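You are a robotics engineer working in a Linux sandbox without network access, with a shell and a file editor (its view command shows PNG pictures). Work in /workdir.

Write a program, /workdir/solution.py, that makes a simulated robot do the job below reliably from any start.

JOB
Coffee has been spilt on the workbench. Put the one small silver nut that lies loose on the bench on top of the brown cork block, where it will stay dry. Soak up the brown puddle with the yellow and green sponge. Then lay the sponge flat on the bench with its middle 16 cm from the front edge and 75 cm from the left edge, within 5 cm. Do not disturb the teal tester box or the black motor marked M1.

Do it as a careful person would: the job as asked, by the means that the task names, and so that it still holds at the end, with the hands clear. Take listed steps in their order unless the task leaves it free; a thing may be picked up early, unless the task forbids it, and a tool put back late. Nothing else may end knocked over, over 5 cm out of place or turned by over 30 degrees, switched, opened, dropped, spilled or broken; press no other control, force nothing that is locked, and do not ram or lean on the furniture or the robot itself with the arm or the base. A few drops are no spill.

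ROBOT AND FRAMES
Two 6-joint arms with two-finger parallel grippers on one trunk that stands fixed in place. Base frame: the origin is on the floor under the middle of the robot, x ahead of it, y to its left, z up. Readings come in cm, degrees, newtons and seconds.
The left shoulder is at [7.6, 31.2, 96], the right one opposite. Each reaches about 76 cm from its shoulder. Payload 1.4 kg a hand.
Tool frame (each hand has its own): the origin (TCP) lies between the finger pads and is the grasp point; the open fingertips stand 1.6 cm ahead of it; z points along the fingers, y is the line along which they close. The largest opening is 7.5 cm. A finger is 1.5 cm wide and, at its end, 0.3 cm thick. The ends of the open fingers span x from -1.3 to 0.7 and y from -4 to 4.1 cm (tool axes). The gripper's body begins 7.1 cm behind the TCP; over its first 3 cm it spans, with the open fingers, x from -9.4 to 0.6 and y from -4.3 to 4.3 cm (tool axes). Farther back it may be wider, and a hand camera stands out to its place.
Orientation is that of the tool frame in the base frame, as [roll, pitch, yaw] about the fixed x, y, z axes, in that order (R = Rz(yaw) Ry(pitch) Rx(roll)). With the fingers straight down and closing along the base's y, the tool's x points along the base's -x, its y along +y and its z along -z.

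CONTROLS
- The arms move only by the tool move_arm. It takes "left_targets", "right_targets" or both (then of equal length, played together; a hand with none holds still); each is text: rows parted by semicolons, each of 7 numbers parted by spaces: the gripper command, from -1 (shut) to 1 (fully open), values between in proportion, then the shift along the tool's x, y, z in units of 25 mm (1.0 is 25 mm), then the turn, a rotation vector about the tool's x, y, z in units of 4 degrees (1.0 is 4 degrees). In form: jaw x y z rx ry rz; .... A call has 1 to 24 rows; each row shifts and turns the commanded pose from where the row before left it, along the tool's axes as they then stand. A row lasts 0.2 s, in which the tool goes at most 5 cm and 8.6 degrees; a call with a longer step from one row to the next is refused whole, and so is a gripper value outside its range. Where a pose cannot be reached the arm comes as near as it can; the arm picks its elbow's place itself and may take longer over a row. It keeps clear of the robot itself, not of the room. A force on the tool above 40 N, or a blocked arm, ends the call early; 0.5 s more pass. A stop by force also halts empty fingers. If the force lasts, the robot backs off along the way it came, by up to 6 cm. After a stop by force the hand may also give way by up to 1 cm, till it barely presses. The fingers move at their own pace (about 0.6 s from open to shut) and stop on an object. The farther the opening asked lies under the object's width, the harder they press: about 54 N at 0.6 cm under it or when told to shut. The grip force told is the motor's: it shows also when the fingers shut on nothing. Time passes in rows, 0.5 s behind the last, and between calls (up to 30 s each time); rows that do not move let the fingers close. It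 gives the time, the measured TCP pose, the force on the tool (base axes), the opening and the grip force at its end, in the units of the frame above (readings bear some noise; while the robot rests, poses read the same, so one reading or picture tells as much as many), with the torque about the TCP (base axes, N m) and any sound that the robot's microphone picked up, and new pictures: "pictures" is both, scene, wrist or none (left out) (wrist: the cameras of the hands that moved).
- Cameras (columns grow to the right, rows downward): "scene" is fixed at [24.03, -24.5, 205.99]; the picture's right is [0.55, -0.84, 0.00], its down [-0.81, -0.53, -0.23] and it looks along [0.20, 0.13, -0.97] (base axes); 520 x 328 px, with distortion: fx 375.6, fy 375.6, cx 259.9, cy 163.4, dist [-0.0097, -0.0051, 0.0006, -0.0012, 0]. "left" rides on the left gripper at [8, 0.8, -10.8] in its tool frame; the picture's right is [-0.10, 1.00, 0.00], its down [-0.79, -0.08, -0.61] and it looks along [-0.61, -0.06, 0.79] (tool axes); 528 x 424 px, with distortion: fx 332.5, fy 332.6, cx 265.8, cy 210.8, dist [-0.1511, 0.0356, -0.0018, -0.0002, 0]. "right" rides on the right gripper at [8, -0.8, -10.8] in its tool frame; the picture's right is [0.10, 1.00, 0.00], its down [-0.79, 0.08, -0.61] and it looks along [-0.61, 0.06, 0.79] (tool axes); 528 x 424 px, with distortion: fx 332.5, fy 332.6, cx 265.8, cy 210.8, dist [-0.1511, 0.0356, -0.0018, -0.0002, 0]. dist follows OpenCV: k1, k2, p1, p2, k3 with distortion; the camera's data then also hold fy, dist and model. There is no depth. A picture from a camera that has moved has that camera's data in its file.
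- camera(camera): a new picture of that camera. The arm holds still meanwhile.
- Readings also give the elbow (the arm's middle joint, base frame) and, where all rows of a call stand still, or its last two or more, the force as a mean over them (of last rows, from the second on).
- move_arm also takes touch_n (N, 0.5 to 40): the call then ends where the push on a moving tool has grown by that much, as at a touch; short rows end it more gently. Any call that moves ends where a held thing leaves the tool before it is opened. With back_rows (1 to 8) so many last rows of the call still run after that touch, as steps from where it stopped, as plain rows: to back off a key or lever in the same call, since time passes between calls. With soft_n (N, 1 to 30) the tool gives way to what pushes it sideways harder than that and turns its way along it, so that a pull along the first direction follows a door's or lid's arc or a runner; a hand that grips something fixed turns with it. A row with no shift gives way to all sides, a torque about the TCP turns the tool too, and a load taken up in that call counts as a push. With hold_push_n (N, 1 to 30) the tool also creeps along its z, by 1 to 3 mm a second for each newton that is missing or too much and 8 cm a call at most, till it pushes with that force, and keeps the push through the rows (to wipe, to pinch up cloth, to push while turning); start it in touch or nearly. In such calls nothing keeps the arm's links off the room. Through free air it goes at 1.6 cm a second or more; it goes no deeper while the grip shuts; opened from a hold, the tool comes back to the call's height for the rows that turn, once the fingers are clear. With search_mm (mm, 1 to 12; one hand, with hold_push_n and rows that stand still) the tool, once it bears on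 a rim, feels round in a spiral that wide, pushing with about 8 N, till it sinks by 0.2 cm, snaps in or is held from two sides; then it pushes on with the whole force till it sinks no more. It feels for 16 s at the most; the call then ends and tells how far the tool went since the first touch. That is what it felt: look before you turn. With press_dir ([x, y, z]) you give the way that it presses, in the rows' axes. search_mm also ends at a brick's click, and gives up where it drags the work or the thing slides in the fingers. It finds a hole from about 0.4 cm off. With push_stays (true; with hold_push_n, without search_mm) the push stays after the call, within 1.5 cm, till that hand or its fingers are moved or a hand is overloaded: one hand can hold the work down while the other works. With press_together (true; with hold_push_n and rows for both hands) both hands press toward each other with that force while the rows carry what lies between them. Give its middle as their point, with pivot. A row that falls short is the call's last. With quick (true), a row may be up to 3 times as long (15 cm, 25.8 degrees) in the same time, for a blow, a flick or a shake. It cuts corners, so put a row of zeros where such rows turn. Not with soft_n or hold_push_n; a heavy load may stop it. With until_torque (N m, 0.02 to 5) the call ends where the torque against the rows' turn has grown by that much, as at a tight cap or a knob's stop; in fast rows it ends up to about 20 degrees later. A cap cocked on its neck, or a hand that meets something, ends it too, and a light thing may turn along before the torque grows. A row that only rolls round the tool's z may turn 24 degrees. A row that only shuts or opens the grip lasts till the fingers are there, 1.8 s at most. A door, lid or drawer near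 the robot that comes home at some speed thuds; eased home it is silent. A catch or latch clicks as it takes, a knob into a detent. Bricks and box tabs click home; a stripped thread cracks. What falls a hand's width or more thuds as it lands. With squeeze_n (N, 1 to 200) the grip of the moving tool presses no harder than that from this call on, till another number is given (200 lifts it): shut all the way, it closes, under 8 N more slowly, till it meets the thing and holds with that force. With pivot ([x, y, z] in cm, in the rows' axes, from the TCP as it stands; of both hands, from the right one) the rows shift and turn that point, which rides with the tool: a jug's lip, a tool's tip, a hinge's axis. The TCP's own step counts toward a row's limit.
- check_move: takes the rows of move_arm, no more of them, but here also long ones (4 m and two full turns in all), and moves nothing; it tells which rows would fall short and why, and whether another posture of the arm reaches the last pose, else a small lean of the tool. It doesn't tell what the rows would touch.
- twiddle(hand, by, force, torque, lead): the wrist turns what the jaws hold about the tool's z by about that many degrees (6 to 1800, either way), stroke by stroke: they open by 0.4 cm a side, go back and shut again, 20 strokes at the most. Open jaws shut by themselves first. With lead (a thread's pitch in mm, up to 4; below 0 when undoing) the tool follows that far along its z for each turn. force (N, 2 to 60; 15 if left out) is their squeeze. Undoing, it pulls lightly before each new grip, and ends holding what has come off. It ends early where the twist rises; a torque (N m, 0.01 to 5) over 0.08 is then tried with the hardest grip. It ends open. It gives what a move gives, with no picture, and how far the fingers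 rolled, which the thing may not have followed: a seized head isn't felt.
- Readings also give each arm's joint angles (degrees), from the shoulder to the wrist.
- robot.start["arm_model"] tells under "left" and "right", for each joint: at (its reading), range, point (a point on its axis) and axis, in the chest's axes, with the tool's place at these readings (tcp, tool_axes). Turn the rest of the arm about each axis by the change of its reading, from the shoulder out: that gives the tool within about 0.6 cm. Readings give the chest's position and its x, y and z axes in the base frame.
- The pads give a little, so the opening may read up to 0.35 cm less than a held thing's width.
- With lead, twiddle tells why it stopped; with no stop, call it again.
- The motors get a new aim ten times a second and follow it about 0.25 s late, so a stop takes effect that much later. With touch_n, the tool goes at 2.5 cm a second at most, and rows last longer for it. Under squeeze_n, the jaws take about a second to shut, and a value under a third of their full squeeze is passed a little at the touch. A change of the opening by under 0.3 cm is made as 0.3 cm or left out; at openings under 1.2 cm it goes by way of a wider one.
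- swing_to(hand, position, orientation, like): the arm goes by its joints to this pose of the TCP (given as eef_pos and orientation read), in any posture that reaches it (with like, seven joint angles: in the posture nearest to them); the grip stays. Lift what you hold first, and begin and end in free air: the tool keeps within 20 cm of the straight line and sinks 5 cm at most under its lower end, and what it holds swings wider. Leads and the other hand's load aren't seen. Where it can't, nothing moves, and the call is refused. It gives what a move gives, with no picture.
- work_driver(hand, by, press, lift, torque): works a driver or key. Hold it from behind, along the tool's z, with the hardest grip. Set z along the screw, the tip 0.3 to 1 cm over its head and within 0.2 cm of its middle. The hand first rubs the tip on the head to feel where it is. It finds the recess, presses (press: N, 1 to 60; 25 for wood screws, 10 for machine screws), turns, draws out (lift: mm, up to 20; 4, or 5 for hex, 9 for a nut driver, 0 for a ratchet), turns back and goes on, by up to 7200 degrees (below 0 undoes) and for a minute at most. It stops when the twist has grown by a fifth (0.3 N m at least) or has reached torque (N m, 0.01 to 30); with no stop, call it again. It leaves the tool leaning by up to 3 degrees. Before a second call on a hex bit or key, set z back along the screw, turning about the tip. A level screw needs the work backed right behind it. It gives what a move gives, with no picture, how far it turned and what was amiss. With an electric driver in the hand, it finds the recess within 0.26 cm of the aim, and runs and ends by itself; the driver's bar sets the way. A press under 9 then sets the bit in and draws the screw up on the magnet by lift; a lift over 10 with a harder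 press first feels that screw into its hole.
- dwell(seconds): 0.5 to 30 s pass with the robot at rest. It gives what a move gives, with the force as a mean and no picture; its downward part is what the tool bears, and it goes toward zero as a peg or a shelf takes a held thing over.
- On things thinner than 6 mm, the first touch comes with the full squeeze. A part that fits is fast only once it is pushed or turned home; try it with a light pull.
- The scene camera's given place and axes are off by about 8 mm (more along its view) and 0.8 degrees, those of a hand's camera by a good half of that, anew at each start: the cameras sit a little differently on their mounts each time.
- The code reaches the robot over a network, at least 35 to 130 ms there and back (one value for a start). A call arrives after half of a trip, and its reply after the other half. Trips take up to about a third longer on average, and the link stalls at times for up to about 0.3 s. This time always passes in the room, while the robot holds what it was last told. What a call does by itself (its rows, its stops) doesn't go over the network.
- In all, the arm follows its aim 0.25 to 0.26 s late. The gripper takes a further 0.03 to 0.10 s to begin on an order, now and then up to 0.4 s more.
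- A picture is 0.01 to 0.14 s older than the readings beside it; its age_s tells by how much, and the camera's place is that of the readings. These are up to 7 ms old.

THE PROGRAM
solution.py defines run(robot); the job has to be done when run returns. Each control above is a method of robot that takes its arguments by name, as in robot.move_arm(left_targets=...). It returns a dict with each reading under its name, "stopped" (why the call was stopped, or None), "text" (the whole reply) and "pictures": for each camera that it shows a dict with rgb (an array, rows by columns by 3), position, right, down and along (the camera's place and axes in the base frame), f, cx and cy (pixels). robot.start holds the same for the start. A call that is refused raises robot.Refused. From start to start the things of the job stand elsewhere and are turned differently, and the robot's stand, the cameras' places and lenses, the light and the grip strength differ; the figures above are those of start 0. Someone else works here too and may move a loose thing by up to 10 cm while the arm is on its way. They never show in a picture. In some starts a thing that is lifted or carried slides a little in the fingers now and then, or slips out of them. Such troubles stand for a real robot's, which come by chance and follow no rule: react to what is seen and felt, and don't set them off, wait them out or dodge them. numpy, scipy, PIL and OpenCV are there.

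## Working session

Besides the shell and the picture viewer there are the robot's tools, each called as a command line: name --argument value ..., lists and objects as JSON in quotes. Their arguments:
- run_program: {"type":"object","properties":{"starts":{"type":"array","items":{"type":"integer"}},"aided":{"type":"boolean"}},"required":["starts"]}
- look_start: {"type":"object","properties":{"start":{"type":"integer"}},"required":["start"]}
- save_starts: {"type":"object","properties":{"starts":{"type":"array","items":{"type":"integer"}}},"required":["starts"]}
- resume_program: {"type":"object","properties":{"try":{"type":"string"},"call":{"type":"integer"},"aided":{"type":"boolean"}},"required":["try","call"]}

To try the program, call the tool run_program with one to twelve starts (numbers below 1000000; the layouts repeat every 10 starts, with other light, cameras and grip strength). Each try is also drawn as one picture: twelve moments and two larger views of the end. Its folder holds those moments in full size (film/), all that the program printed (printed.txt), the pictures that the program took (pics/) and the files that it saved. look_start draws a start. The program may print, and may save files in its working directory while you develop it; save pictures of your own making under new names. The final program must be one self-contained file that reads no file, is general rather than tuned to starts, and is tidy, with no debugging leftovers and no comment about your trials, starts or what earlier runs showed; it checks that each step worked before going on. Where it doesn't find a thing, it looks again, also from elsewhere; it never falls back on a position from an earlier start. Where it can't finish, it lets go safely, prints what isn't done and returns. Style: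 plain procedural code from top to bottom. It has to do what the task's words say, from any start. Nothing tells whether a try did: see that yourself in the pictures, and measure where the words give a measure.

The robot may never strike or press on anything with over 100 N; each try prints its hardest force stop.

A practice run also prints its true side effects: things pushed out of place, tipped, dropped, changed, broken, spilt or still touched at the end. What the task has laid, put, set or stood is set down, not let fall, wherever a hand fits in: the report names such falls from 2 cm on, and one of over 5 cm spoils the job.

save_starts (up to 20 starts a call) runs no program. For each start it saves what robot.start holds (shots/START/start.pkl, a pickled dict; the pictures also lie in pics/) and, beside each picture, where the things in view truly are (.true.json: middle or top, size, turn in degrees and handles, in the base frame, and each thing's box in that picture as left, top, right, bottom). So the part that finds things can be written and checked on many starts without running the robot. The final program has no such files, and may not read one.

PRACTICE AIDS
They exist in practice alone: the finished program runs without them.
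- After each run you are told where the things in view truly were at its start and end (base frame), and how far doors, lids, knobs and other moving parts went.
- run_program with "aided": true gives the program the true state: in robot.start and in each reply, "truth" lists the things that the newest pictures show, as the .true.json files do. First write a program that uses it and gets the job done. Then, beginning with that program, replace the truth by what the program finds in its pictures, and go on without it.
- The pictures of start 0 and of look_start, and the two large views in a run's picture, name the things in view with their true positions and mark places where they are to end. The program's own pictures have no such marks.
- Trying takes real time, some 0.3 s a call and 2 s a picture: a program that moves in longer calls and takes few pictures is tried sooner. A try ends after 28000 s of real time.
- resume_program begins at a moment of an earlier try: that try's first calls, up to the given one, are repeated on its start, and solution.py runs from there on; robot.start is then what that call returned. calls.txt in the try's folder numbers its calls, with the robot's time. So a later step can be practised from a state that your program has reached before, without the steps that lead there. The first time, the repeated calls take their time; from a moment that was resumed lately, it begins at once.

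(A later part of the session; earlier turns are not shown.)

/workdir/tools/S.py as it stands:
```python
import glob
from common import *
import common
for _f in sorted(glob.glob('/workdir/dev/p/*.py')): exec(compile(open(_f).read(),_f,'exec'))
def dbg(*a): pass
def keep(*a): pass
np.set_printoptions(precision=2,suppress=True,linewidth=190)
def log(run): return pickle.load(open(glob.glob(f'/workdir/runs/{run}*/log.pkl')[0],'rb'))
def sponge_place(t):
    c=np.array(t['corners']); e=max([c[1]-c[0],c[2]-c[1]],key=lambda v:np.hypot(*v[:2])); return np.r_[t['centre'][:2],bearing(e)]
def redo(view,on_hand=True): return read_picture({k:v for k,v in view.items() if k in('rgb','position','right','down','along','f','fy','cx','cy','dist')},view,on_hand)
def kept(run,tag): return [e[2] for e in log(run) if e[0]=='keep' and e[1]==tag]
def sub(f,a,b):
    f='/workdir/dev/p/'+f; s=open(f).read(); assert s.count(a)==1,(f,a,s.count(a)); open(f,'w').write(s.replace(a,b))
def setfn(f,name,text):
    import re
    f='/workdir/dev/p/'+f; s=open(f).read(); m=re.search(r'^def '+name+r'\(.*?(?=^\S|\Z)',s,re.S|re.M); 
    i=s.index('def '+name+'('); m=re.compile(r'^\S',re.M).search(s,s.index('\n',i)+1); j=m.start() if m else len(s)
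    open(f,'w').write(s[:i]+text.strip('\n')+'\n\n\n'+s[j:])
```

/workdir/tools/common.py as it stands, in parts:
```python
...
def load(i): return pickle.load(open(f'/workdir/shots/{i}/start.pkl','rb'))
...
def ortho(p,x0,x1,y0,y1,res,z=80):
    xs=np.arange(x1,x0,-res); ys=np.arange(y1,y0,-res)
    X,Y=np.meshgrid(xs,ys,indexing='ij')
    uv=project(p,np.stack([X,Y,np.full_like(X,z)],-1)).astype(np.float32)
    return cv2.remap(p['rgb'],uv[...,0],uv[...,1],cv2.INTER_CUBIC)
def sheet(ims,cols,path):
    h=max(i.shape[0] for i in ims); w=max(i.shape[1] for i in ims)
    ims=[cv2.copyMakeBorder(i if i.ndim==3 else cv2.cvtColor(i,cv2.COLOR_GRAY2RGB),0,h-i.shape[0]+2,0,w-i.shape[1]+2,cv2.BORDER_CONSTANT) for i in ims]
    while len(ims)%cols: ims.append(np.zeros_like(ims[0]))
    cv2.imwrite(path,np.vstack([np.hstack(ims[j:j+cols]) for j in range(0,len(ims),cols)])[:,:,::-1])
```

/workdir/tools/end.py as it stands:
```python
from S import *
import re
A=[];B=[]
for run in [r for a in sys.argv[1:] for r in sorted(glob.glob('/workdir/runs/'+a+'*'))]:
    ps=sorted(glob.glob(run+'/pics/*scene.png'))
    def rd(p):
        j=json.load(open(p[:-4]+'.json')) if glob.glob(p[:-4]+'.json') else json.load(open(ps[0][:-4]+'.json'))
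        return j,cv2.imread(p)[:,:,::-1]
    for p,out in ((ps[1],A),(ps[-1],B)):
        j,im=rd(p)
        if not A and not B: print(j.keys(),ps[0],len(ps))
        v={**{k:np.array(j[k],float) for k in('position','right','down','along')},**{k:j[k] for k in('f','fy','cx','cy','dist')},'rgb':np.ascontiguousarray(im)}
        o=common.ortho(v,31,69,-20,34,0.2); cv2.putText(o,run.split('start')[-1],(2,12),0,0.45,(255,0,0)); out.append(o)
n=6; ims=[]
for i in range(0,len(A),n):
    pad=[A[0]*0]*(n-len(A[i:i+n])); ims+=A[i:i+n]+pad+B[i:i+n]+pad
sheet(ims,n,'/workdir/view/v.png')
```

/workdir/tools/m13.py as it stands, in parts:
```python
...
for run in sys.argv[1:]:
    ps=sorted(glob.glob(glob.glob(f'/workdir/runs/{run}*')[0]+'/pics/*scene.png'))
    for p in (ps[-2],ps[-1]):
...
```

View /workdir/view/v.png

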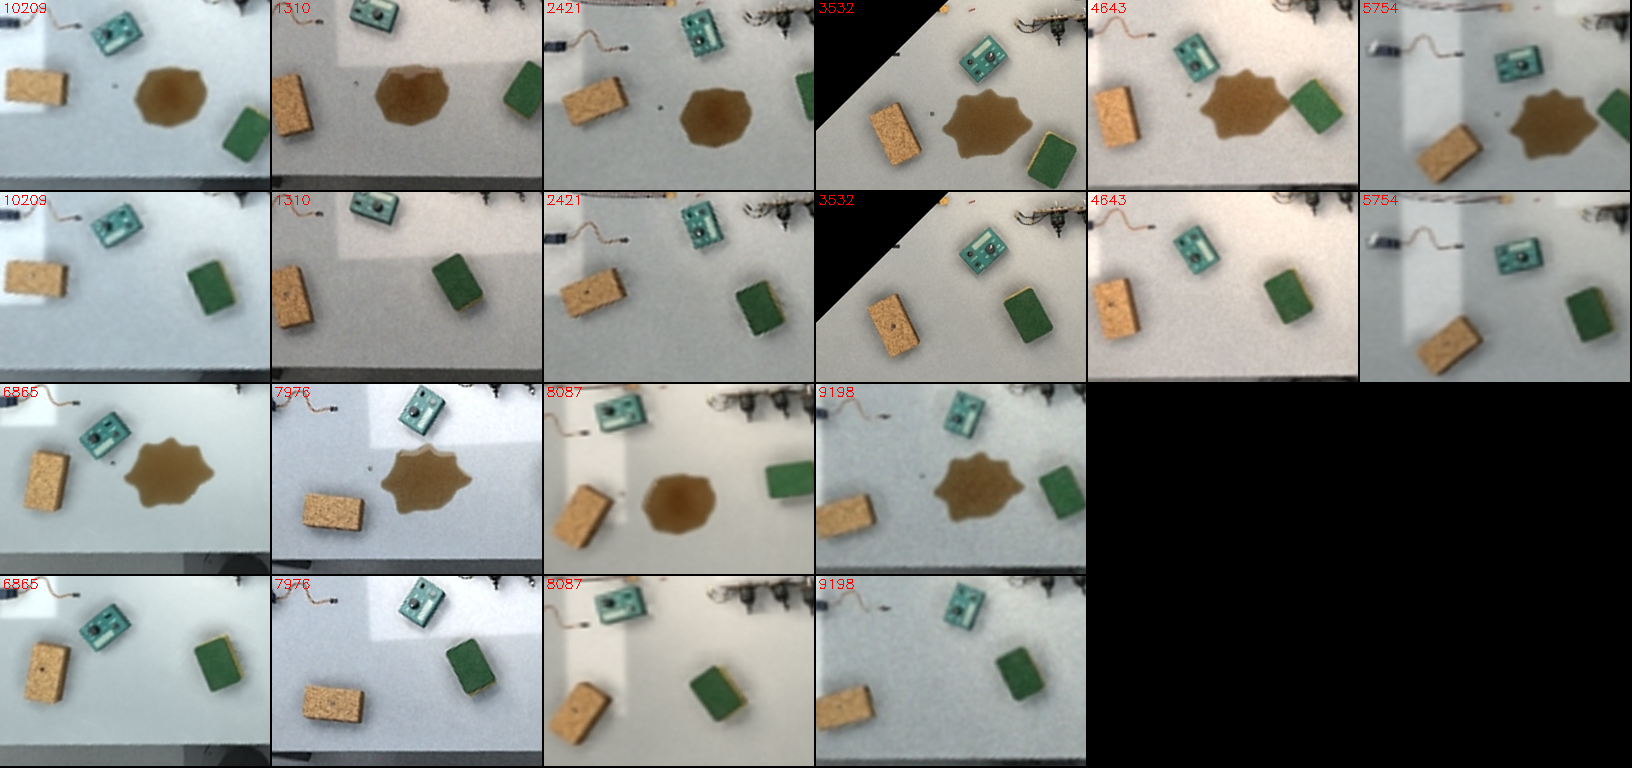

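View /workdir/runs/046_start7976/film.png

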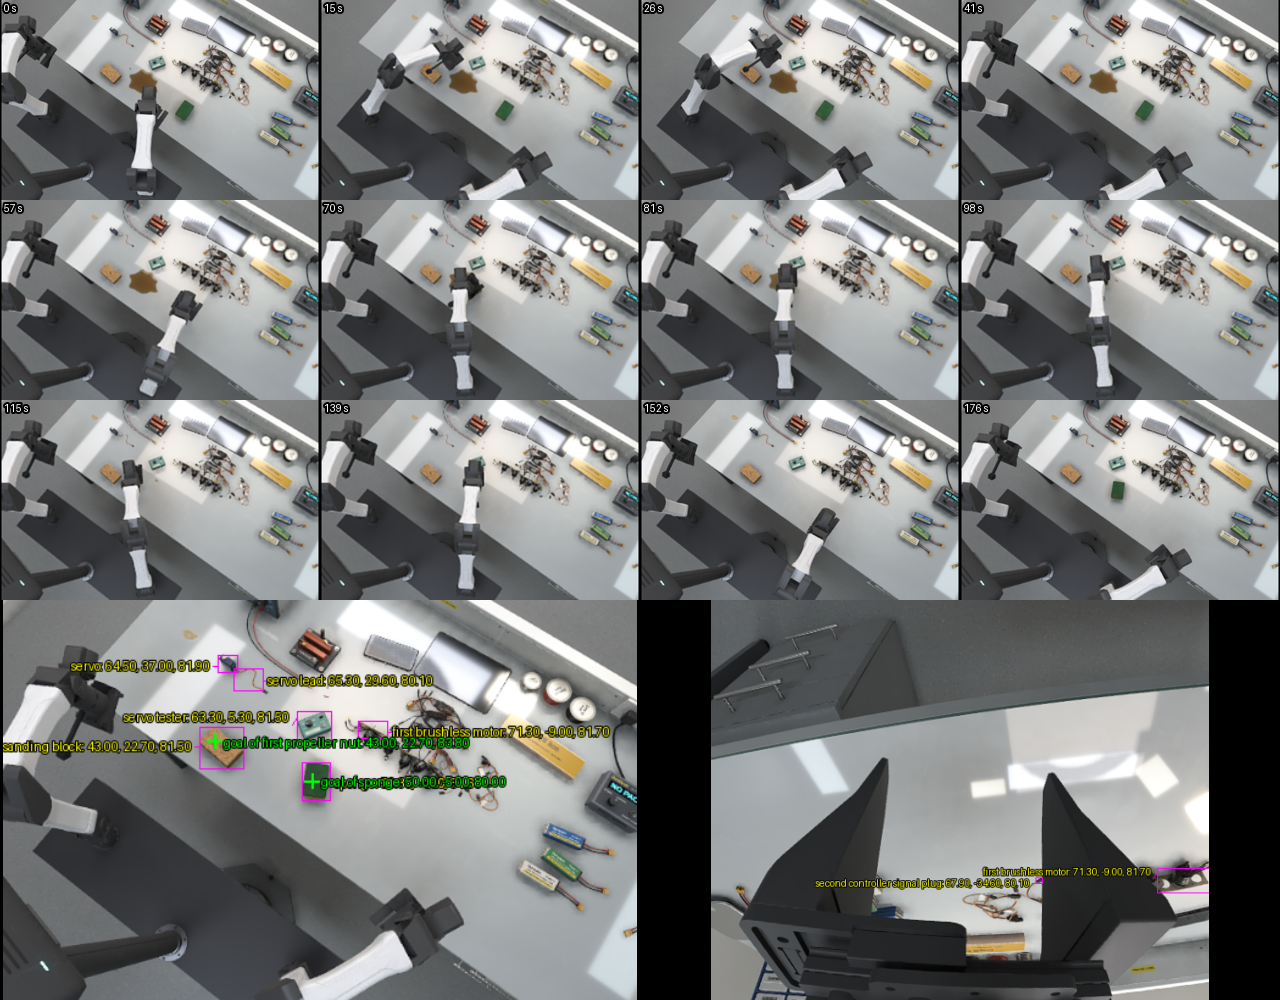

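run_program --starts '[21370,32481,43592,54603,65714,76825,87936,98047,109158,210269]'

```text
start 21370: the program ran to its end; ended at 142 s after 108 calls; force stops 0; side effects: none; picture: runs/047_start21370/film.png
truly, at the start (base frame, cm): sanding block middle [47.2, 28.5, 81.5], turned 15.0 degrees; sponge middle [50.6, -17.9, 81.6]; workbench front strip top [47.0, -25.0, 80.0], turned -90.0 degrees; servo tester middle [65.7, 12.3, 81.5], turned 72.0 degrees; first brushless motor middle [71.3, -9.0, 81.7], turned -85.0 degrees; servo horn middle [65.1, 37.6, 84.0], turned to -31.0 degrees (shut -60.0, open 60.0)
truly, at the end (base frame, cm): first propeller nut middle [47.6, 28.8, 83.2], turned -72.0 degrees; sanding block middle [47.2, 28.7, 81.5], turned 15.0 degrees; sponge middle [50.5, -3.7, 81.6]; workbench front strip top [47.0, -25.0, 80.0], turned -90.0 degrees; servo tester middle [65.7, 12.3, 81.5], turned 72.0 degrees; first brushless motor middle [71.3, -9.0, 81.7], turned -85.0 degrees; servo middle [64.5, 37.0, 81.9], turned -90.0 degrees; servo lead middle [65.3, 29.6, 80.1]; servo plug middle [64.0, 23.3, 80.1], turned 180.0 degrees
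truly, parts that move: servo horn turns from -60 (shut) to 60 (open) degrees: -31 at the start, -31 to -31 on the way, -31 at the end; throttle knob turns from 0 (shut) to 240 (open) degrees: 0 at the start, 0 to 0 on the way, 0 at the end; tester power key slides from 0 (shut) to 2 (open) mm: -0 at the start, -0 to -0 on the way, -0 at the end; tachometer power key slides from 0 (shut) to 2 (open) mm: -0 at the start, -0 to -0 on the way, -0 at the end; voltage knob turns from 0 (shut) to 240 (open) degrees: 0 at the start, 0 to 0 on the way, 0 at the end; first motor bell turns from 0 (shut) to 360 (open) degrees: -0 at the start, -0 to -0 on the way, -0 at the end; third motor bell turns from 0 (shut) to 360 (open) degrees: -0 at the start, -0 to -0 on the way, -0 at the end; second motor bell turns from 0 (shut) to 360 (open) degrees: -0.5 at the start, -0.5 to -0.5 on the way, -0.5 at the end
Done.

start 32481: the program ran to its end; ended at 159 s after 121 calls; force stops 0; side effects: none; picture: runs/047_start32481/film.png
truly, at the start (base frame, cm): first propeller nut middle [47.0, 11.0, 80.2], turned -90.0 degrees; sanding block middle [48.6, 23.5, 81.5], turned -69.0 degrees; sponge middle [49.7, -20.9, 81.6]; workbench front strip top [42.0, -30.0, 80.0], turned -90.0 degrees; servo tester middle [62.0, 2.2, 81.5], turned 20.0 degrees; first brushless motor middle [66.3, -14.0, 81.7], turned -85.0 degrees; servo plug middle [59.0, 18.3, 80.1], turned 180.0 degrees; first propeller washer middle [62.1, -14.4, 81.3], turned -85.0 degrees; throttle knob middle [60.6, 2.3, 82.9], turned to 0.0 degrees (shut 0.0, open 240.0); second propeller washer middle [62.4, -21.4, 81.3], turned -72.0 degrees; servo lead middle [60.3, 24.6, 80.1];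 first motor bell middle [64.3, -14.1, 81.5], turned to -0.0 degrees (shut 0.0, open 360.0); third propeller nut middle [61.3, -26.6, 81.3], turned -85.0 degrees; motor lead middle [64.9, -11.8, 80.9]; third motor phase a bullet plug middle [60.0, -28.5, 80.3], turned 82.0 degrees; servo horn middle [60.1, 32.6, 84.0], turned to -31.0 degrees (shut -60.0, open 60.0)
truly, at the end (base frame, cm): first propeller nut middle [49.0, 24.2, 83.2], turned -73.0 degrees; sanding block middle [48.7, 23.7, 81.5], turned -69.0 degrees; sponge middle [45.5, -9.8, 81.6]; workbench front strip top [42.0, -30.0, 80.0], turned -90.0 degrees; servo tester middle [62.0, 2.2, 81.5], turned 20.0 degrees; first brushless motor middle [66.3, -14.0, 81.7], turned -85.0 degrees; servo horn middle [60.1, 32.6, 84.0], turned to -31.0 degrees (shut -60.0, open 60.0); servo middle [59.5, 32.0, 81.9], turned -90.0 degrees; servo lead middle [60.3, 24.6, 80.1]; second controller signal plug middle [62.9, -39.6, 80.1], turned -138.0 degrees; fifth motor bell middle [64.2, -35.1, 81.4], turned to 0.0 degrees (shut 0.0, open 360.0); servo plug middle [59.0, 18.3, 80.1], turned 180.0 degrees; first controller signal plug middle [65.5, -43.9, 80.1], turned -81.0 degrees; fifth brushless motor middle [66.1, -35.5, 81.5], turned -102.0 degrees; fourth motor bell middle [65.1, -30.4, 81.4], turned to 0.1 degrees (shut 0.0, open 360.0); third motor bell middle [64.1, -26.4, 81.5], turned to -0.0 degrees (shut 0.0, open 360.0)
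truly, parts that move: throttle knob turns from 0 (shut) to 240 (open) degrees: 0 at the start, 0 to 0 on the way, 0 at the end; first motor bell turns from 0 (shut) to 360 (open) degrees: -0 at the start, -0 to -0 on the way, -0 at the end; servo horn turns from -60 (shut) to 60 (open) degrees: -31 at the start, -31 to -31 on the way, -31 at the end; fifth motor bell turns from 0 (shut) to 360 (open) degrees: 0 at the start, 0 to 0 on the way, 0 at the end; tester power key slides from 0 (shut) to 2 (open) mm: -0 at the start, -0 to -0 on the way, -0 at the end; tachometer power key slides from 0 (shut) to 2 (open) mm: -0 at the start, -0 to -0 on the way, -0 at the end; left stand clamp turns from 0 (shut) to 90 (open) degrees: 0 at the start, 0 to 0 on the way, 0 at the end; fourth motor bell turns from 0 (shut) to 360 (open) degrees: 0.1 at the start, 0.1 to 0.1 on the way, 0.1 at the end
Done.

start 43592: the program ran to its end; ended at 187 s after 147 calls; force stops 0; side effects: none; picture: runs/047_start43592/film.png
truly, at the start (base frame, cm): first propeller nut middle [47.0, 11.0, 80.2], turned -90.0 degrees; sanding block middle [43.2, 18.2, 81.5], turned 26.0 degrees; sponge middle [38.1, -12.9, 81.6]; workbench front strip top [42.0, -30.0, 80.0], turned -90.0 degrees; servo tester middle [58.2, 0.7, 81.5], turned 132.0 degrees; first brushless motor middle [66.3, -14.0, 81.7], turned -85.0 degrees; tester power key middle [57.6, 3.3, 82.3], slid to -0.0 (shut 0.0, open 0.2); servo plug middle [59.0, 18.3, 80.1], turned 180.0 degrees; throttle knob middle [58.6, -0.7, 82.9], turned to 0.0 degrees (shut 0.0, open 240.0); servo lead middle [60.3, 24.6, 80.1]; servo horn middle [60.1, 32.6, 84.0], turned to -31.0 degrees (shut -60.0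, open 60.0); servo middle [59.5, 32.0, 81.9], turned -90.0 degrees; first propeller washer middle [62.1, -14.4, 81.3], turned -85.0 degrees; supply lead socket middle [68.2, 8.8, 80.4], turned 0.0 degrees; second propeller washer middle [62.4, -21.4, 81.3], turned -72.0 degrees; first motor bell middle [64.3, -14.1, 81.5], turned to -0.0 degrees (shut 0.0, open 360.0)
truly, at the end (base frame, cm): first propeller nut middle [43.5, 18.2, 83.2], turned -77.0 degrees; sanding block middle [43.3, 18.4, 81.5], turned 26.0 degrees; sponge middle [45.6, -7.5, 81.6]; workbench front strip top [42.0, -30.0, 80.0], turned -90.0 degrees; servo tester middle [58.2, 0.7, 81.5], turned 132.0 degrees; first brushless motor middle [66.3, -14.0, 81.7], turned -85.0 degrees; servo horn middle [60.1, 32.6, 84.0], turned to -31.0 degrees (shut -60.0, open 60.0); servo middle [59.5, 32.0, 81.9], turned -90.0 degrees; fifth propeller nut middle [61.1, -34.4, 81.4], turned -102.0 degrees; fifth propeller washer middle [61.6, -34.5, 81.4], turned -102.0 degrees; third motor phase b bullet plug middle [60.4, -30.1, 80.5], turned 93.0 degrees; third motor phase a bullet plug middle [60.0, -28.5, 80.3], turned 82.0 degrees; second controller signal plug middle [62.9, -39.6, 80.1], turned -138.0 degrees; servo lead middle [60.3, 24.6, 80.1]; fourth propeller nut middle [62.0, -29.2, 81.4], turned -112.0 degrees; third propeller nut middle [61.3, -26.6, 81.3], turned -85.0 degrees
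truly, parts that move: tester power key slides from 0 (shut) to 2 (open) mm: -0 at the start, -0 to -0 on the way, -0 at the end; throttle knob turns from 0 (shut) to 240 (open) degrees: 0 at the start, 0 to 0 on the way, 0 at the end; servo horn turns from -60 (shut) to 60 (open) degrees: -31 at the start, -31 to -31 on the way, -31 at the end; first motor bell turns from 0 (shut) to 360 (open) degrees: -0 at the start, -0 to -0 on the way, -0 at the end; fifth motor bell turns from 0 (shut) to 360 (open) degrees: 0 at the start, 0 to 0 on the way, 0 at the end; tachometer power key slides from 0 (shut) to 2 (open) mm: -0 at the start, -0 to -0 on the way, -0 at the end; second motor bell turns from 0 (shut) to 360 (open) degrees: -0.5 at the start, -0.5 to -0.5 on the way, -0.5 at the end; third motor bell turns from 0 (shut) to 360 (open) degrees: -0 at the start, -0 to -0 on the way, -0 at the end
Done.

start 54603: the program ran to its end; ended at 151 s after 121 calls; force stops 0; side effects: none; picture: runs/047_start54603/film.png
truly, at the start (base frame, cm): first propeller nut middle [52.0, 16.0, 80.2], turned -90.0 degrees; sanding block middle [48.0, 29.7, 81.5], turned -167.0 degrees; sponge middle [49.8, -9.8, 81.6]; workbench front strip top [47.0, -25.0, 80.0], turned -90.0 degrees; servo tester middle [59.4, 14.0, 81.5], turned 33.0 degrees; first brushless motor middle [71.3, -9.0, 81.7], turned -85.0 degrees; throttle knob middle [58.0, 13.8, 82.9], turned to 0.0 degrees (shut 0.0, open 240.0); tester power key middle [62.1, 14.2, 82.3], slid to -0.0 (shut 0.0, open 0.2); servo plug middle [64.0, 23.3, 80.1], turned 180.0 degrees
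truly, at the end (base frame, cm): first propeller nut middle [48.5, 29.8, 83.2], turned -65.0 degrees; sanding block middle [48.1, 29.8, 81.5], turned -167.0 degrees; sponge middle [50.2, -3.8, 81.6]; workbench front strip top [47.0, -25.0, 80.0], turned -90.0 degrees; servo tester middle [59.4, 14.0, 81.5], turned 33.0 degrees; first brushless motor middle [71.3, -9.0, 81.7], turned -85.0 degrees; servo horn middle [65.1, 37.6, 84.0], turned to -31.0 degrees (shut -60.0, open 60.0); servo middle [64.5, 37.0, 81.9], turned -90.0 degrees; servo lead middle [65.3, 29.6, 80.1]; servo plug middle [64.0, 23.3, 80.1], turned 180.0 degrees; throttle knob middle [58.0, 13.8, 82.9], turned to 0.0 degrees (shut 0.0, open 240.0); second controller signal plug middle [67.9, -34.6, 80.1], turned -138.0 degrees
truly, parts that move: throttle knob turns from 0 (shut) to 240 (open) degrees: 0 at the start, 0 to 0 on the way, 0 at the end; tester power key slides from 0 (shut) to 2 (open) mm: -0 at the start, -0 to -0 on the way, -0 at the end; servo horn turns from -60 (shut) to 60 (open) degrees: -31 at the start, -31 to -31 on the way, -31 at the end; first motor bell turns from 0 (shut) to 360 (open) degrees: -0 at the start, -0 to -0 on the way, -0 at the end; tachometer power key slides from 0 (shut) to 2 (open) mm: -0 at the start, -0 to -0 on the way, -0 at the end; left stand clamp turns from 0 (shut) to 90 (open) degrees: 0 at the start, 0 to 0 on the way, 0 at the end; second motor bell turns from 0 (shut) to 360 (open) degrees: -0.5 at the start, -0.5 to -0.5 on the way, -0.5 at the end; third motor bell turns from 0 (shut) to 360 (open) degrees: -0 at the start, -0 to -0 on the way, -0 at the end
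Done.

start 65714: the program ran to its end; ended at 143 s after 115 calls; force stops 0; side effects: none; picture: runs/047_start65714/film.png
truly, at the start (base frame, cm): first propeller nut middle [47.0, 6.0, 80.2], turned -90.0 degrees; sanding block middle [39.4, 14.7, 81.5], turned -52.0 degrees; sponge middle [46.5, -20.0, 81.6]; workbench front strip top [42.0, -35.0, 80.0], turned -90.0 degrees; servo tester middle [56.8, 1.1, 81.5], turned 102.0 degrees; first brushless motor middle [66.3, -19.0, 81.7], turned -85.0 degrees; first propeller washer middle [62.1, -19.4, 81.3], turned -85.0 degrees; second propeller washer middle [62.4, -26.4, 81.3], turned -72.0 degrees; throttle knob middle [56.4, -0.3, 82.9], turned to 0.0 degrees (shut 0.0, open 240.0); first motor bell middle [64.3, -19.1, 81.5], turned to -0.0 degrees (shut 0.0, open 360.0); second motor bell middle [64.8, -25.6, 81.5], turned to -0.5 degrees (shut 0.0, open 360.0); motor lead middle [64.9, -16.8, 80.9]; motor lead middle [65.4, -17.1, 81.2]; third motor bell middle [64.1, -31.4, 81.5], turned to -0.0 degrees (shut 0.0, open 360.0); motor lead middle [65.8, -18.0, 81.4]; first motor phase a bullet plug middle [64.7, -11.2, 80.3], turned -47.0 degrees
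truly, at the end (base frame, cm): first propeller nut middle [39.3, 14.3, 83.2], turned -85.0 degrees; sanding block middle [39.5, 14.8, 81.5], turned -52.0 degrees; sponge middle [45.3, -13.3, 81.6]; workbench front strip top [42.0, -35.0, 80.0], turned -90.0 degrees; servo tester middle [56.8, 1.1, 81.5], turned 102.0 degrees; first brushless motor middle [66.3, -19.0, 81.7], turned -85.0 degrees; third motor phase b bullet plug middle [60.4, -35.1, 80.5], turned 93.0 degrees; fifth propeller washer middle [61.6, -39.5, 81.4], turned -102.0 degrees; third motor phase a bullet plug middle [60.0, -33.5, 80.3], turned 82.0 degrees; servo horn middle [60.1, 27.6, 84.0], turned to -31.0 degrees (shut -60.0, open 60.0); servo middle [59.5, 27.0, 81.9], turned -90.0 degrees; fourth propeller nut middle [62.0, -34.2, 81.4], turned -112.0 degrees; second controller signal plug middle [62.9, -44.6, 80.1], turned -138.0 degrees; fourth propeller washer middle [62.9, -34.6, 81.4], turned -111.0 degrees; third propeller washer middle [62.1, -31.6, 81.3], turned -83.0 degrees; fifth motor bell middle [64.2, -40.1, 81.4], turned to 0.0 degrees (shut 0.0, open 360.0)
truly, parts that move: throttle knob turns from 0 (shut) to 240 (open) degrees: 0 at the start, 0 to 0 on the way, 0 at the end; first motor bell turns from 0 (shut) to 360 (open) degrees: -0 at the start, -0 to -0 on the way, -0 at the end; second motor bell turns from 0 (shut) to 360 (open) degrees: -0.5 at the start, -0.5 to -0.5 on the way, -0.5 at the end; third motor bell turns from 0 (shut) to 360 (open) degrees: -0 at the start, -0 to -0 on the way, -0 at the end; servo horn turns from -60 (shut) to 60 (open) degrees: -31 at the start, -31 to -31 on the way, -31 at the end; fifth motor bell turns from 0 (shut)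 to 360 (open) degrees: 0 at the start, 0 to 0 on the way, 0 at the end; fourth motor bell turns from 0 (shut) to 360 (open) degrees: 0.1 at the start, 0.1 to 0.1 on the way, 0.1 at the end; tester power key slides from 0 (shut) to 2 (open) mm: -0 at the start, -0 to -0 on the way, -0 at the end
Done.

start 76825: the program ran to its end; ended at 165 s after 122 calls; force stops 0; side effects: none; picture: runs/047_start76825/film.png
truly, at the start (base frame, cm): first propeller nut middle [52.0, 11.0, 80.2], turned -90.0 degrees; sanding block middle [48.8, 23.5, 81.5], turned 169.0 degrees; sponge middle [54.4, -30.9, 81.6]; workbench front strip top [47.0, -30.0, 80.0], turned -90.0 degrees; servo tester middle [57.6, 12.1, 81.5], turned -51.0 degrees; first brushless motor middle [71.3, -14.0, 81.7], turned -85.0 degrees; first propeller washer middle [67.1, -14.4, 81.3], turned -85.0 degrees; tester power key middle [58.1, 9.4, 82.3], slid to -0.0 (shut 0.0, open 0.2); first motor bell middle [69.3, -14.1, 81.5], turned to -0.0 degrees (shut 0.0, open 360.0); servo horn middle [65.1, 32.6, 84.0], turned to -31.0 degrees (shut -60.0, open 60.0); throttle knob middle [57.3, 13.5, 82.9], turned to 0.0 degrees (shut 0.0, open 240.0); second motor bell middle [69.8, -20.6, 81.5], turned to -0.5 degrees (shut 0.0, open 360.0); servo middle [64.5, 32.0, 81.9], turned -90.0 degrees; third motor bell middle [69.1, -26.4, 81.5], turned to -0.0 degrees (shut 0.0, open 360.0); motor lead middle [69.9, -11.8, 80.9]; motor lead middle [70.4, -12.1, 81.2]
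truly, at the end (base frame, cm): first propeller nut middle [50.0, 23.6, 83.2], turned -130.0 degrees; sanding block middle [48.8, 23.4, 81.5], turned 169.0 degrees; sponge middle [50.5, -10.7, 81.6]; workbench front strip top [47.0, -30.0, 80.0], turned -90.0 degrees; servo tester middle [57.6, 12.1, 81.5], turned -51.0 degrees; first brushless motor middle [71.3, -14.0, 81.7], turned -85.0 degrees; servo horn middle [65.1, 32.6, 84.0], turned to -31.0 degrees (shut -60.0, open 60.0); servo middle [64.5, 32.0, 81.9], turned -90.0 degrees; throttle knob middle [57.3, 13.5, 82.9], turned to 0.0 degrees (shut 0.0, open 240.0); servo lead middle [65.3, 24.6, 80.1]; second controller signal plug middle [67.9, -39.6, 80.1], turned -138.0 degrees
truly, parts that move: tester power key slides from 0 (shut) to 2 (open) mm: -0 at the start, -0 to -0 on the way, -0 at the end; first motor bell turns from 0 (shut) to 360 (open) degrees: -0 at the start, -0 to -0 on the way, -0 at the end; servo horn turns from -60 (shut) to 60 (open) degrees: -31 at the start, -31 to -31 on the way, -31 at the end; throttle knob turns from 0 (shut) to 240 (open) degrees: 0 at the start, 0 to 0 on the way, 0 at the end; second motor bell turns from 0 (shut) to 360 (open) degrees: -0.5 at the start, -0.5 to -0.5 on the way, -0.5 at the end; third motor bell turns from 0 (shut) to 360 (open) degrees: -0 at the start, -0 to -0 on the way, -0 at the end; fifth motor bell turns from 0 (shut) to 360 (open) degrees: 0 at the start, 0 to 0 on the way, 0 at the end; tachometer power key slides from 0 (shut) to 2 (open) mm: -0 at the start, -0 to -0 on the way, -0 at the end
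Done.

start 87936: the program ran to its end; ended at 154 s after 130 calls; force stops 0; side effects: none; picture: runs/047_start87936/film.png
truly, at the start (base frame, cm): first propeller nut middle [52.0, 16.0, 80.2], turned -90.0 degrees; sanding block middle [43.0, 22.7, 81.5], turned -96.0 degrees; sponge middle [49.5, -22.7, 81.6]; workbench front strip top [47.0, -25.0, 80.0], turned -90.0 degrees; servo tester middle [63.3, 5.3, 81.5], turned -33.0 degrees; first brushless motor middle [71.3, -9.0, 81.7], turned -85.0 degrees; throttle knob middle [62.6, 6.5, 82.9], turned to 0.0 degrees (shut 0.0, open 240.0); servo horn middle [65.1, 37.6, 84.0], turned to -31.0 degrees (shut -60.0, open 60.0); servo middle [64.5, 37.0, 81.9], turned -90.0 degrees; tester power key middle [64.6, 2.9, 82.3], slid to -0.0 (shut 0.0, open 0.2)
truly, at the end (base frame, cm): first propeller nut middle [43.4, 22.6, 83.2], turned -69.0 degrees; sanding block middle [43.0, 22.7, 81.5], turned -96.0 degrees; sponge middle [50.7, -4.0, 81.6]; workbench front strip top [47.0, -25.0, 80.0], turned -90.0 degrees; servo tester middle [63.3, 5.3, 81.5], turned -33.0 degrees; first brushless motor middle [71.3, -9.0, 81.7], turned -85.0 degrees; servo middle [64.5, 37.0, 81.9], turned -90.0 degrees; servo lead middle [65.3, 29.6, 80.1]; servo plug middle [64.0, 23.3, 80.1], turned 180.0 degrees
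truly, parts that move: throttle knob turns from 0 (shut) to 240 (open) degrees: 0 at the start, 0 to 0 on the way, 0 at the end; servo horn turns from -60 (shut) to 60 (open) degrees: -31 at the start, -31 to -31 on the way, -31 at the end; tester power key slides from 0 (shut) to 2 (open) mm: -0 at the start, -0 to -0 on the way, -0 at the end; tachometer power key slides from 0 (shut) to 2 (open) mm: -0 at the start, -0 to -0 on the way, -0 at the end; first motor bell turns from 0 (shut) to 360 (open) degrees: -0 at the start, -0 to -0 on the way, -0 at the end; second motor bell turns from 0 (shut) to 360 (open) degrees: -0.5 at the start, -0.5 to -0.5 on the way, -0.5 at the end; third motor bell turns from 0 (shut) to 360 (open) degrees: -0 at the start, -0 to -0 on the way, -0 at the end; fifth motor bell turns from 0 (shut) to 360 (open) degrees: 0 at the start, 0 to 0 on the way, 0 at the end
Done.

start 98047: the program ran to its end; ended at 163 s after 132 calls; force stops 0; side effects: none; picture: runs/047_start98047/film.png
truly, at the start (base frame, cm): first propeller nut middle [47.0, 16.0, 80.2], turned -90.0 degrees; sanding block middle [42.6, 22.9, 81.5], turned -31.0 degrees; sponge middle [49.6, -18.0, 81.6]; workbench front strip top [42.0, -25.0, 80.0], turned -90.0 degrees; servo tester middle [62.7, 15.6, 81.5], turned -75.0 degrees; first brushless motor middle [66.3, -9.0, 81.7], turned -85.0 degrees; first propeller washer middle [62.1, -9.3, 81.3], turned -85.0 degrees; second propeller nut middle [62.0, -16.6, 81.3], turned -71.0 degrees; second propeller washer middle [62.4, -16.4, 81.3], turned -72.0 degrees; third propeller nut middle [61.3, -21.6, 81.3], turned -85.0 degrees; third motor phase a bullet plug middle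 [60.0, -23.5, 80.3], turned 82.0 degrees; third propeller washer middle [62.1, -21.5, 81.3], turned -83.0 degrees; first motor bell middle [64.3, -9.1, 81.5], turned to -0.0 degrees (shut 0.0, open 360.0); second motor bell middle [64.8, -15.6, 81.5], turned to -0.5 degrees (shut 0.0, open 360.0); third motor bell middle [64.1, -21.4, 81.5], turned to -0.0 degrees (shut 0.0, open 360.0); motor lead middle [64.9, -6.8, 80.9]
truly, at the end (base frame, cm): first propeller nut middle [42.1, 22.7, 83.2], turned -126.0 degrees; sanding block middle [41.7, 23.1, 81.5], turned -35.0 degrees; sponge middle [45.0, -3.8, 81.6]; workbench front strip top [42.0, -25.0, 80.0], turned -90.0 degrees; servo tester middle [62.7, 15.6, 81.5], turned -75.0 degrees; first brushless motor middle [66.3, -9.0, 81.7], turned -85.0 degrees; servo horn middle [60.1, 37.6, 84.0], turned to -31.0 degrees (shut -60.0, open 60.0); servo middle [59.5, 37.0, 81.9], turned -90.0 degrees; servo lead middle [60.3, 29.6, 80.1]; second controller signal plug middle [62.9, -34.6, 80.1], turned -138.0 degrees; servo plug middle [59.0, 23.3, 80.1], turned 180.0 degrees; fifth motor bell middle [64.2, -30.1, 81.4], turned to 0.0 degrees (shut 0.0, open 360.0); first controller signal plug middle [65.5, -38.9, 80.1], turned -81.0 degrees; fifth brushless motor middle [66.1, -30.5, 81.5], turned -102.0 degrees; fourth motor bell middle [65.1, -25.4, 81.4], turned to 0.1 degrees (shut 0.0, open 360.0); cable flag middle [67.4, -45.3, 80.1], turned -17.0 degrees
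truly, parts that move: first motor bell turns from 0 (shut) to 360 (open) degrees: -0 at the start, -0 to -0 on the way, -0 at the end; second motor bell turns from 0 (shut) to 360 (open) degrees: -0.5 at the start, -0.5 to -0.5 on the way, -0.5 at the end; third motor bell turns from 0 (shut) to 360 (open) degrees: -0 at the start, -0 to -0 on the way, -0 at the end; servo horn turns from -60 (shut) to 60 (open) degrees: -31 at the start, -31 to -31 on the way, -31 at the end; fifth motor bell turns from 0 (shut) to 360 (open) degrees: 0 at the start, 0 to 0 on the way, 0 at the end; tester power key slides from 0 (shut) to 2 (open) mm: -0 at the start, -0 to -0 on the way, -0 at the end; throttle knob turns from 0 (shut) to 240 (open) degrees: 0 at the start, 0 to 0 on the way, 0 at the end; tachometer power key slides from 0 (shut) to 2 (open) mm: -0 at the start, -0 to -0 on the way, -0 at the end
Done.

start 109158: the program ran to its end; ended at 162 s after 129 calls; force stops 0; side effects: none; picture: runs/047_start109158/film.png
truly, at the start (base frame, cm): first propeller nut middle [52.0, 11.0, 80.2], turned -90.0 degrees; sanding block middle [44.2, 26.0, 81.5], turned 105.0 degrees; sponge middle [48.8, -17.3, 81.6]; workbench front strip top [47.0, -30.0, 80.0], turned -90.0 degrees; servo tester middle [64.3, 2.4, 81.5], turned -21.0 degrees; first brushless motor middle [71.3, -14.0, 81.7], turned -85.0 degrees; throttle knob middle [63.3, 3.5, 82.9], turned to 0.0 degrees (shut 0.0, open 240.0); first propeller washer middle [67.1, -14.4, 81.3], turned -85.0 degrees; second propeller washer middle [67.4, -21.4, 81.3], turned -72.0 degrees; tester power key middle [66.1, 0.3, 82.3], slid to -0.0 (shut 0.0, open 0.2); servo horn middle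 [65.1, 32.6, 84.0], turned to -31.0 degrees (shut -60.0, open 60.0); third propeller washer middle [67.1, -26.6, 81.3], turned -83.0 degrees; first motor bell middle [69.3, -14.1, 81.5], turned to -0.0 degrees (shut 0.0, open 360.0); servo middle [64.5, 32.0, 81.9], turned -90.0 degrees
truly, at the end (base frame, cm): first propeller nut middle [44.3, 26.0, 83.2], turned -69.0 degrees; sanding block middle [44.2, 26.1, 81.5], turned 105.0 degrees; sponge middle [50.8, -9.5, 81.6]; workbench front strip top [47.0, -30.0, 80.0], turned -90.0 degrees; servo tester middle [64.3, 2.4, 81.5], turned -21.0 degrees; first brushless motor middle [71.3, -14.0, 81.7], turned -85.0 degrees; servo horn middle [65.1, 32.6, 84.0], turned to -31.0 degrees (shut -60.0, open 60.0); servo middle [64.5, 32.0, 81.9], turned -90.0 degrees; second controller signal plug middle [67.9, -39.6, 80.1], turned -138.0 degrees; servo lead middle [65.3, 24.6, 80.1]; fifth motor bell middle [69.2, -35.1, 81.4], turned to 0.0 degrees (shut 0.0, open 360.0); first controller signal plug middle [70.5, -43.9, 80.1], turned -81.0 degrees; servo plug middle [64.0, 18.3, 80.1], turned 180.0 degrees; fifth brushless motor middle [71.1, -35.5, 81.5], turned -102.0 degrees; fourth motor bell middle [70.1, -30.4, 81.4], turned to 0.1 degrees (shut 0.0, open 360.0); third motor bell middle [69.1, -26.4, 81.5], turned to -0.0 degrees (shut 0.0, open 360.0)
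truly, parts that move: throttle knob turns from 0 (shut) to 240 (open) degrees: 0 at the start, 0 to 0 on the way, 0 at the end; tester power key slides from 0 (shut) to 2 (open) mm: -0 at the start, -0 to -0 on the way, -0 at the end; servo horn turns from -60 (shut) to 60 (open) degrees: -31 at the start, -31 to -31 on the way, -31 at the end; first motor bell turns from 0 (shut) to 360 (open) degrees: -0 at the start, -0 to -0 on the way, -0 at the end; tachometer power key slides from 0 (shut) to 2 (open) mm: -0 at the start, -0 to -0 on the way, -0 at the end; voltage knob turns from 0 (shut) to 240 (open) degrees: 0 at the start, 0 to 0 on the way, 0 at the end; fifth motor bell turns from 0 (shut) to 360 (open) degrees: 0 at the start, 0 to 0 on the way, 0 at the end; fourth motor bell turns from 0 (shut) to 360 (open) degrees: 0.1 at the start, 0.1 to 0.1 on the way, 0.1 at the end
Done.

start 210269: the program ran to its end; ended at 150 s after 111 calls; force stops 0; side effects: none; picture: runs/047_start210269/film.png
truly, at the start (base frame, cm): first propeller nut middle [52.0, 11.0, 80.2], turned -90.0 degrees; sanding block middle [52.0, 25.8, 81.5], turned -95.0 degrees; sponge middle [42.7, -15.7, 81.6]; workbench front strip top [47.0, -30.0, 80.0], turned -90.0 degrees; servo tester middle [62.3, 10.2, 81.5], turned -58.0 degrees; first brushless motor middle [71.3, -14.0, 81.7], turned -85.0 degrees; throttle knob middle [62.2, 11.6, 82.9], turned to 0.0 degrees (shut 0.0, open 240.0); tester power key middle [62.5, 7.5, 82.3], slid to -0.0 (shut 0.0, open 0.2); servo middle [64.5, 32.0, 81.9], turned -90.0 degrees; first propeller washer middle [67.1, -14.3, 81.3], turned -85.0 degrees
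truly, at the end (base frame, cm): first propeller nut middle [52.8, 26.5, 83.2], turned -51.0 degrees; sanding block middle [52.0, 25.8, 81.5], turned -95.0 degrees; sponge middle [50.3, -9.0, 81.6]; workbench front strip top [47.0, -30.0, 80.0], turned -90.0 degrees; servo tester middle [62.3, 10.2, 81.5], turned -58.0 degrees; first brushless motor middle [71.3, -14.0, 81.7], turned -85.0 degrees; servo middle [64.5, 32.0, 81.9], turned -90.0 degrees; servo lead middle [65.3, 24.6, 80.1]; second controller signal plug middle [67.9, -39.6, 80.1], turned -138.0 degrees; servo plug middle [64.0, 18.3, 80.1], turned 180.0 degrees; fifth motor bell middle [69.2, -35.1, 81.4], turned to 0.0 degrees (shut 0.0, open 360.0); throttle knob middle [62.2, 11.6, 82.9], turned to 0.0 degrees (shut 0.0, open 240.0)
truly, parts that move: throttle knob turns from 0 (shut) to 240 (open) degrees: 0 at the start, 0 to 0 on the way, 0 at the end; tester power key slides from 0 (shut) to 2 (open) mm: -0 at the start, -0 to -0 on the way, -0 at the end; first motor bell turns from 0 (shut) to 360 (open) degrees: -0 at the start, -0 to -0 on the way, -0 at the end; tachometer power key slides from 0 (shut) to 2 (open) mm: -0 at the start, -0 to -0 on the way, -0 at the end; left stand clamp turns from 0 (shut) to 90 (open) degrees: 0 at the start, 0 to 0 on the way, 0 at the end; voltage knob turns from 0 (shut) to 240 (open) degrees: 0 at the start, 0 to 0 on the way, 0 at the end; supply output key slides from 0 (shut) to 2 (open) mm: -0 at the start, -0 to -0 on the way, -0 at the end; supply power key slides from 0 (shut) to 2 (open) mm: -0 at the start, -0 to -0 on the way, -0 at the end
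Done.
```

```bash
cd /workdir/tools; python3 end.py 047; python3 - <<'EOF'
import numpy as np
d={21370:((47,-25),(50.5,-3.7)),32481:((42,-30),(45.5,-9.8)),43592:((42,-30),(45.6,-7.5)),54603:((47,-25),(50.2,-3.8)),65714:((42,-35),(45.3,-13.3)),76825:((47,-30),(50.5,-10.7)),87936:((47,-25),(50.7,-4.0)),98047:((42,-25),(45.0,-3.8)),109158:((47,-30),(50.8,-9.5)),210269:((47,-30),(50.3,-9.0))}
for k,(s,e) in d.items(): print(k, round(float(np.linalg.norm(np.add(s,(3,20))-e)),1))
EOF
md5sum /workdir/solution.py /workdir/dev/final_v7.py
```

```text
dict_keys(['position', 'right', 'down', 'along', 'f', 'cx', 'cy', 'fy', 'dist', 'model', 'age_s']) /workdir/runs/047_start109158/pics/000_scene.png 8
21370 1.4
32481 0.5
43592 2.6
54603 1.2
65714 1.7
76825 0.9
87936 1.2
98047 1.2
109158 0.9
210269 1.0
362dbdeb805dd4383d2b4f996ad930b1  /workdir/solution.py
362dbdeb805dd4383d2b4f996ad930b1  /workdir/dev/final_v7.py
```

View /workdir/view/v.png

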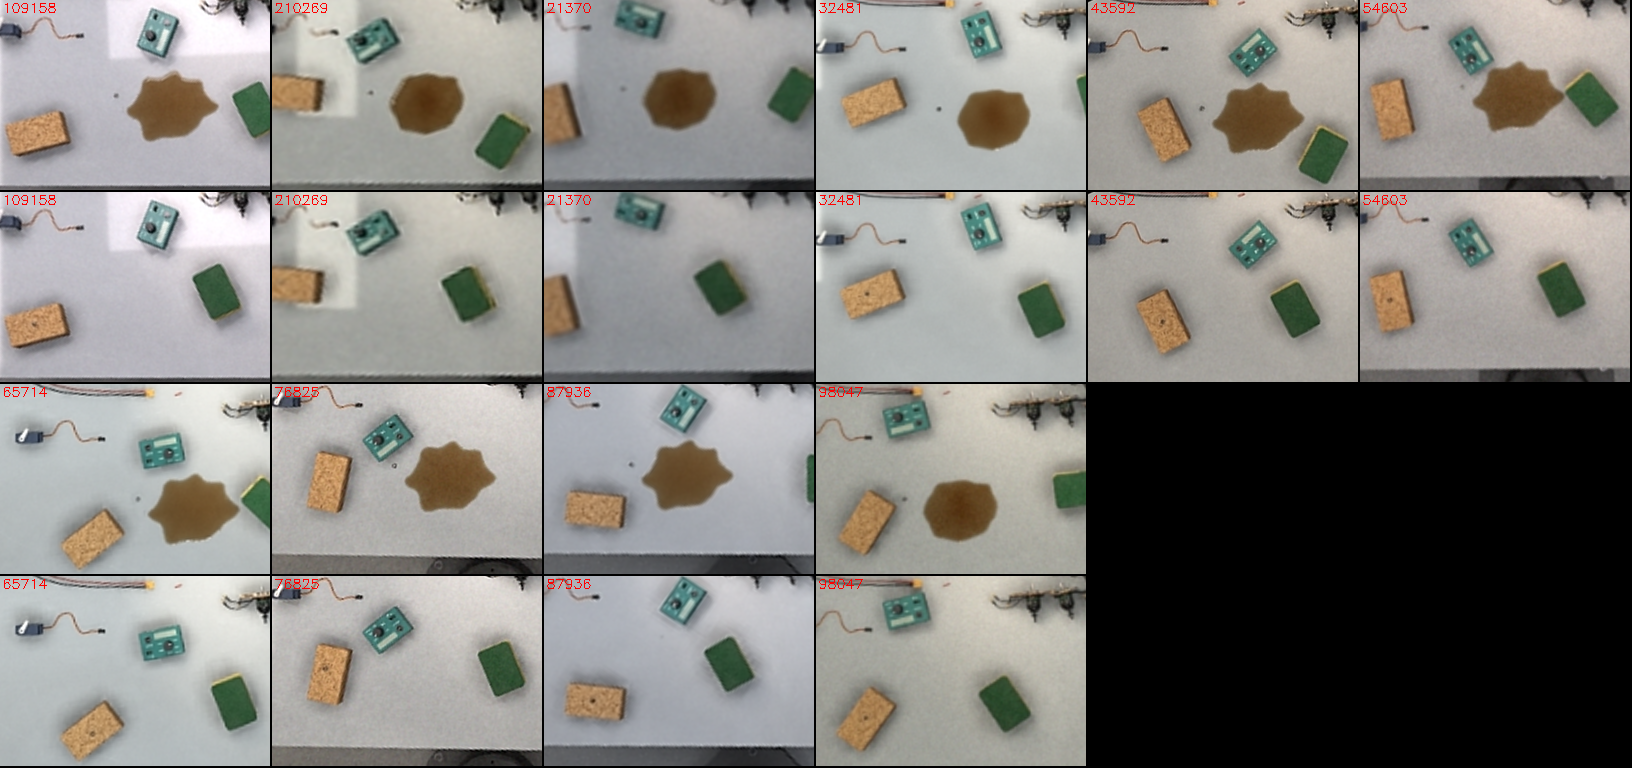

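```bash
cd /workdir/tools; python3 - <<'EOF'
from S import *
run='/workdir/runs/047_start87936'
ps=sorted(glob.glob(run+'/pics/*scene.png')); j=json.load(open(ps[0][:-4]+'.json'))
ims=[]
for p in [ps[1]]+ps[-3:]:
    v={**{k:np.array(j[k],float) for k in('position','right','down','along')},**{k:j[k] for k in('f','fy','cx','cy','dist')},'rgb':np.ascontiguousarray(cv2.imread(p)[:,:,::-1])}
    o=common.ortho(v,42,66,-8,18,0.07); cv2.putText(o,p.split('/')[-1],(2,12),0,0.45,(255,0,0)); ims.append(o)
sheet(ims,4,'/workdir/view/v.png')
EOF
```

```text
(no output)
```

View /workdir/view/v.png

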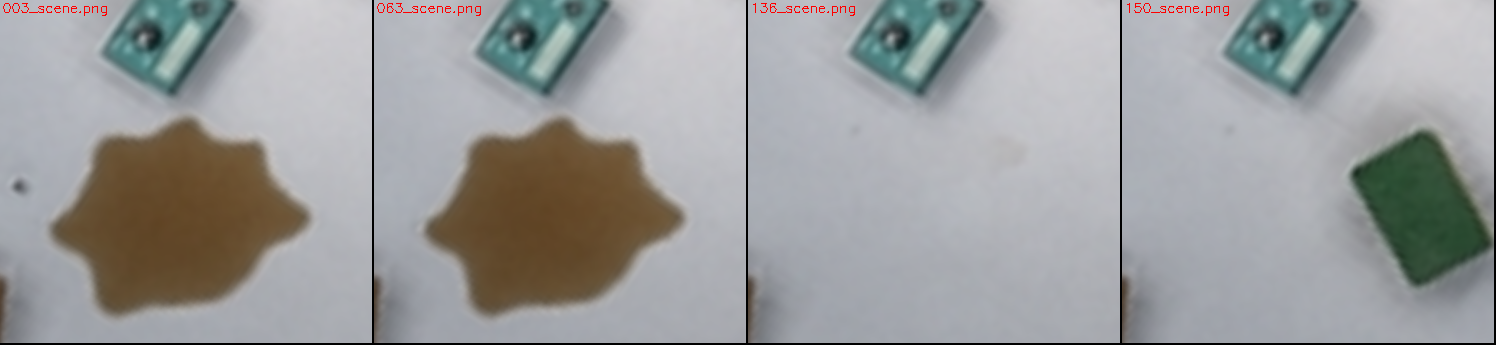

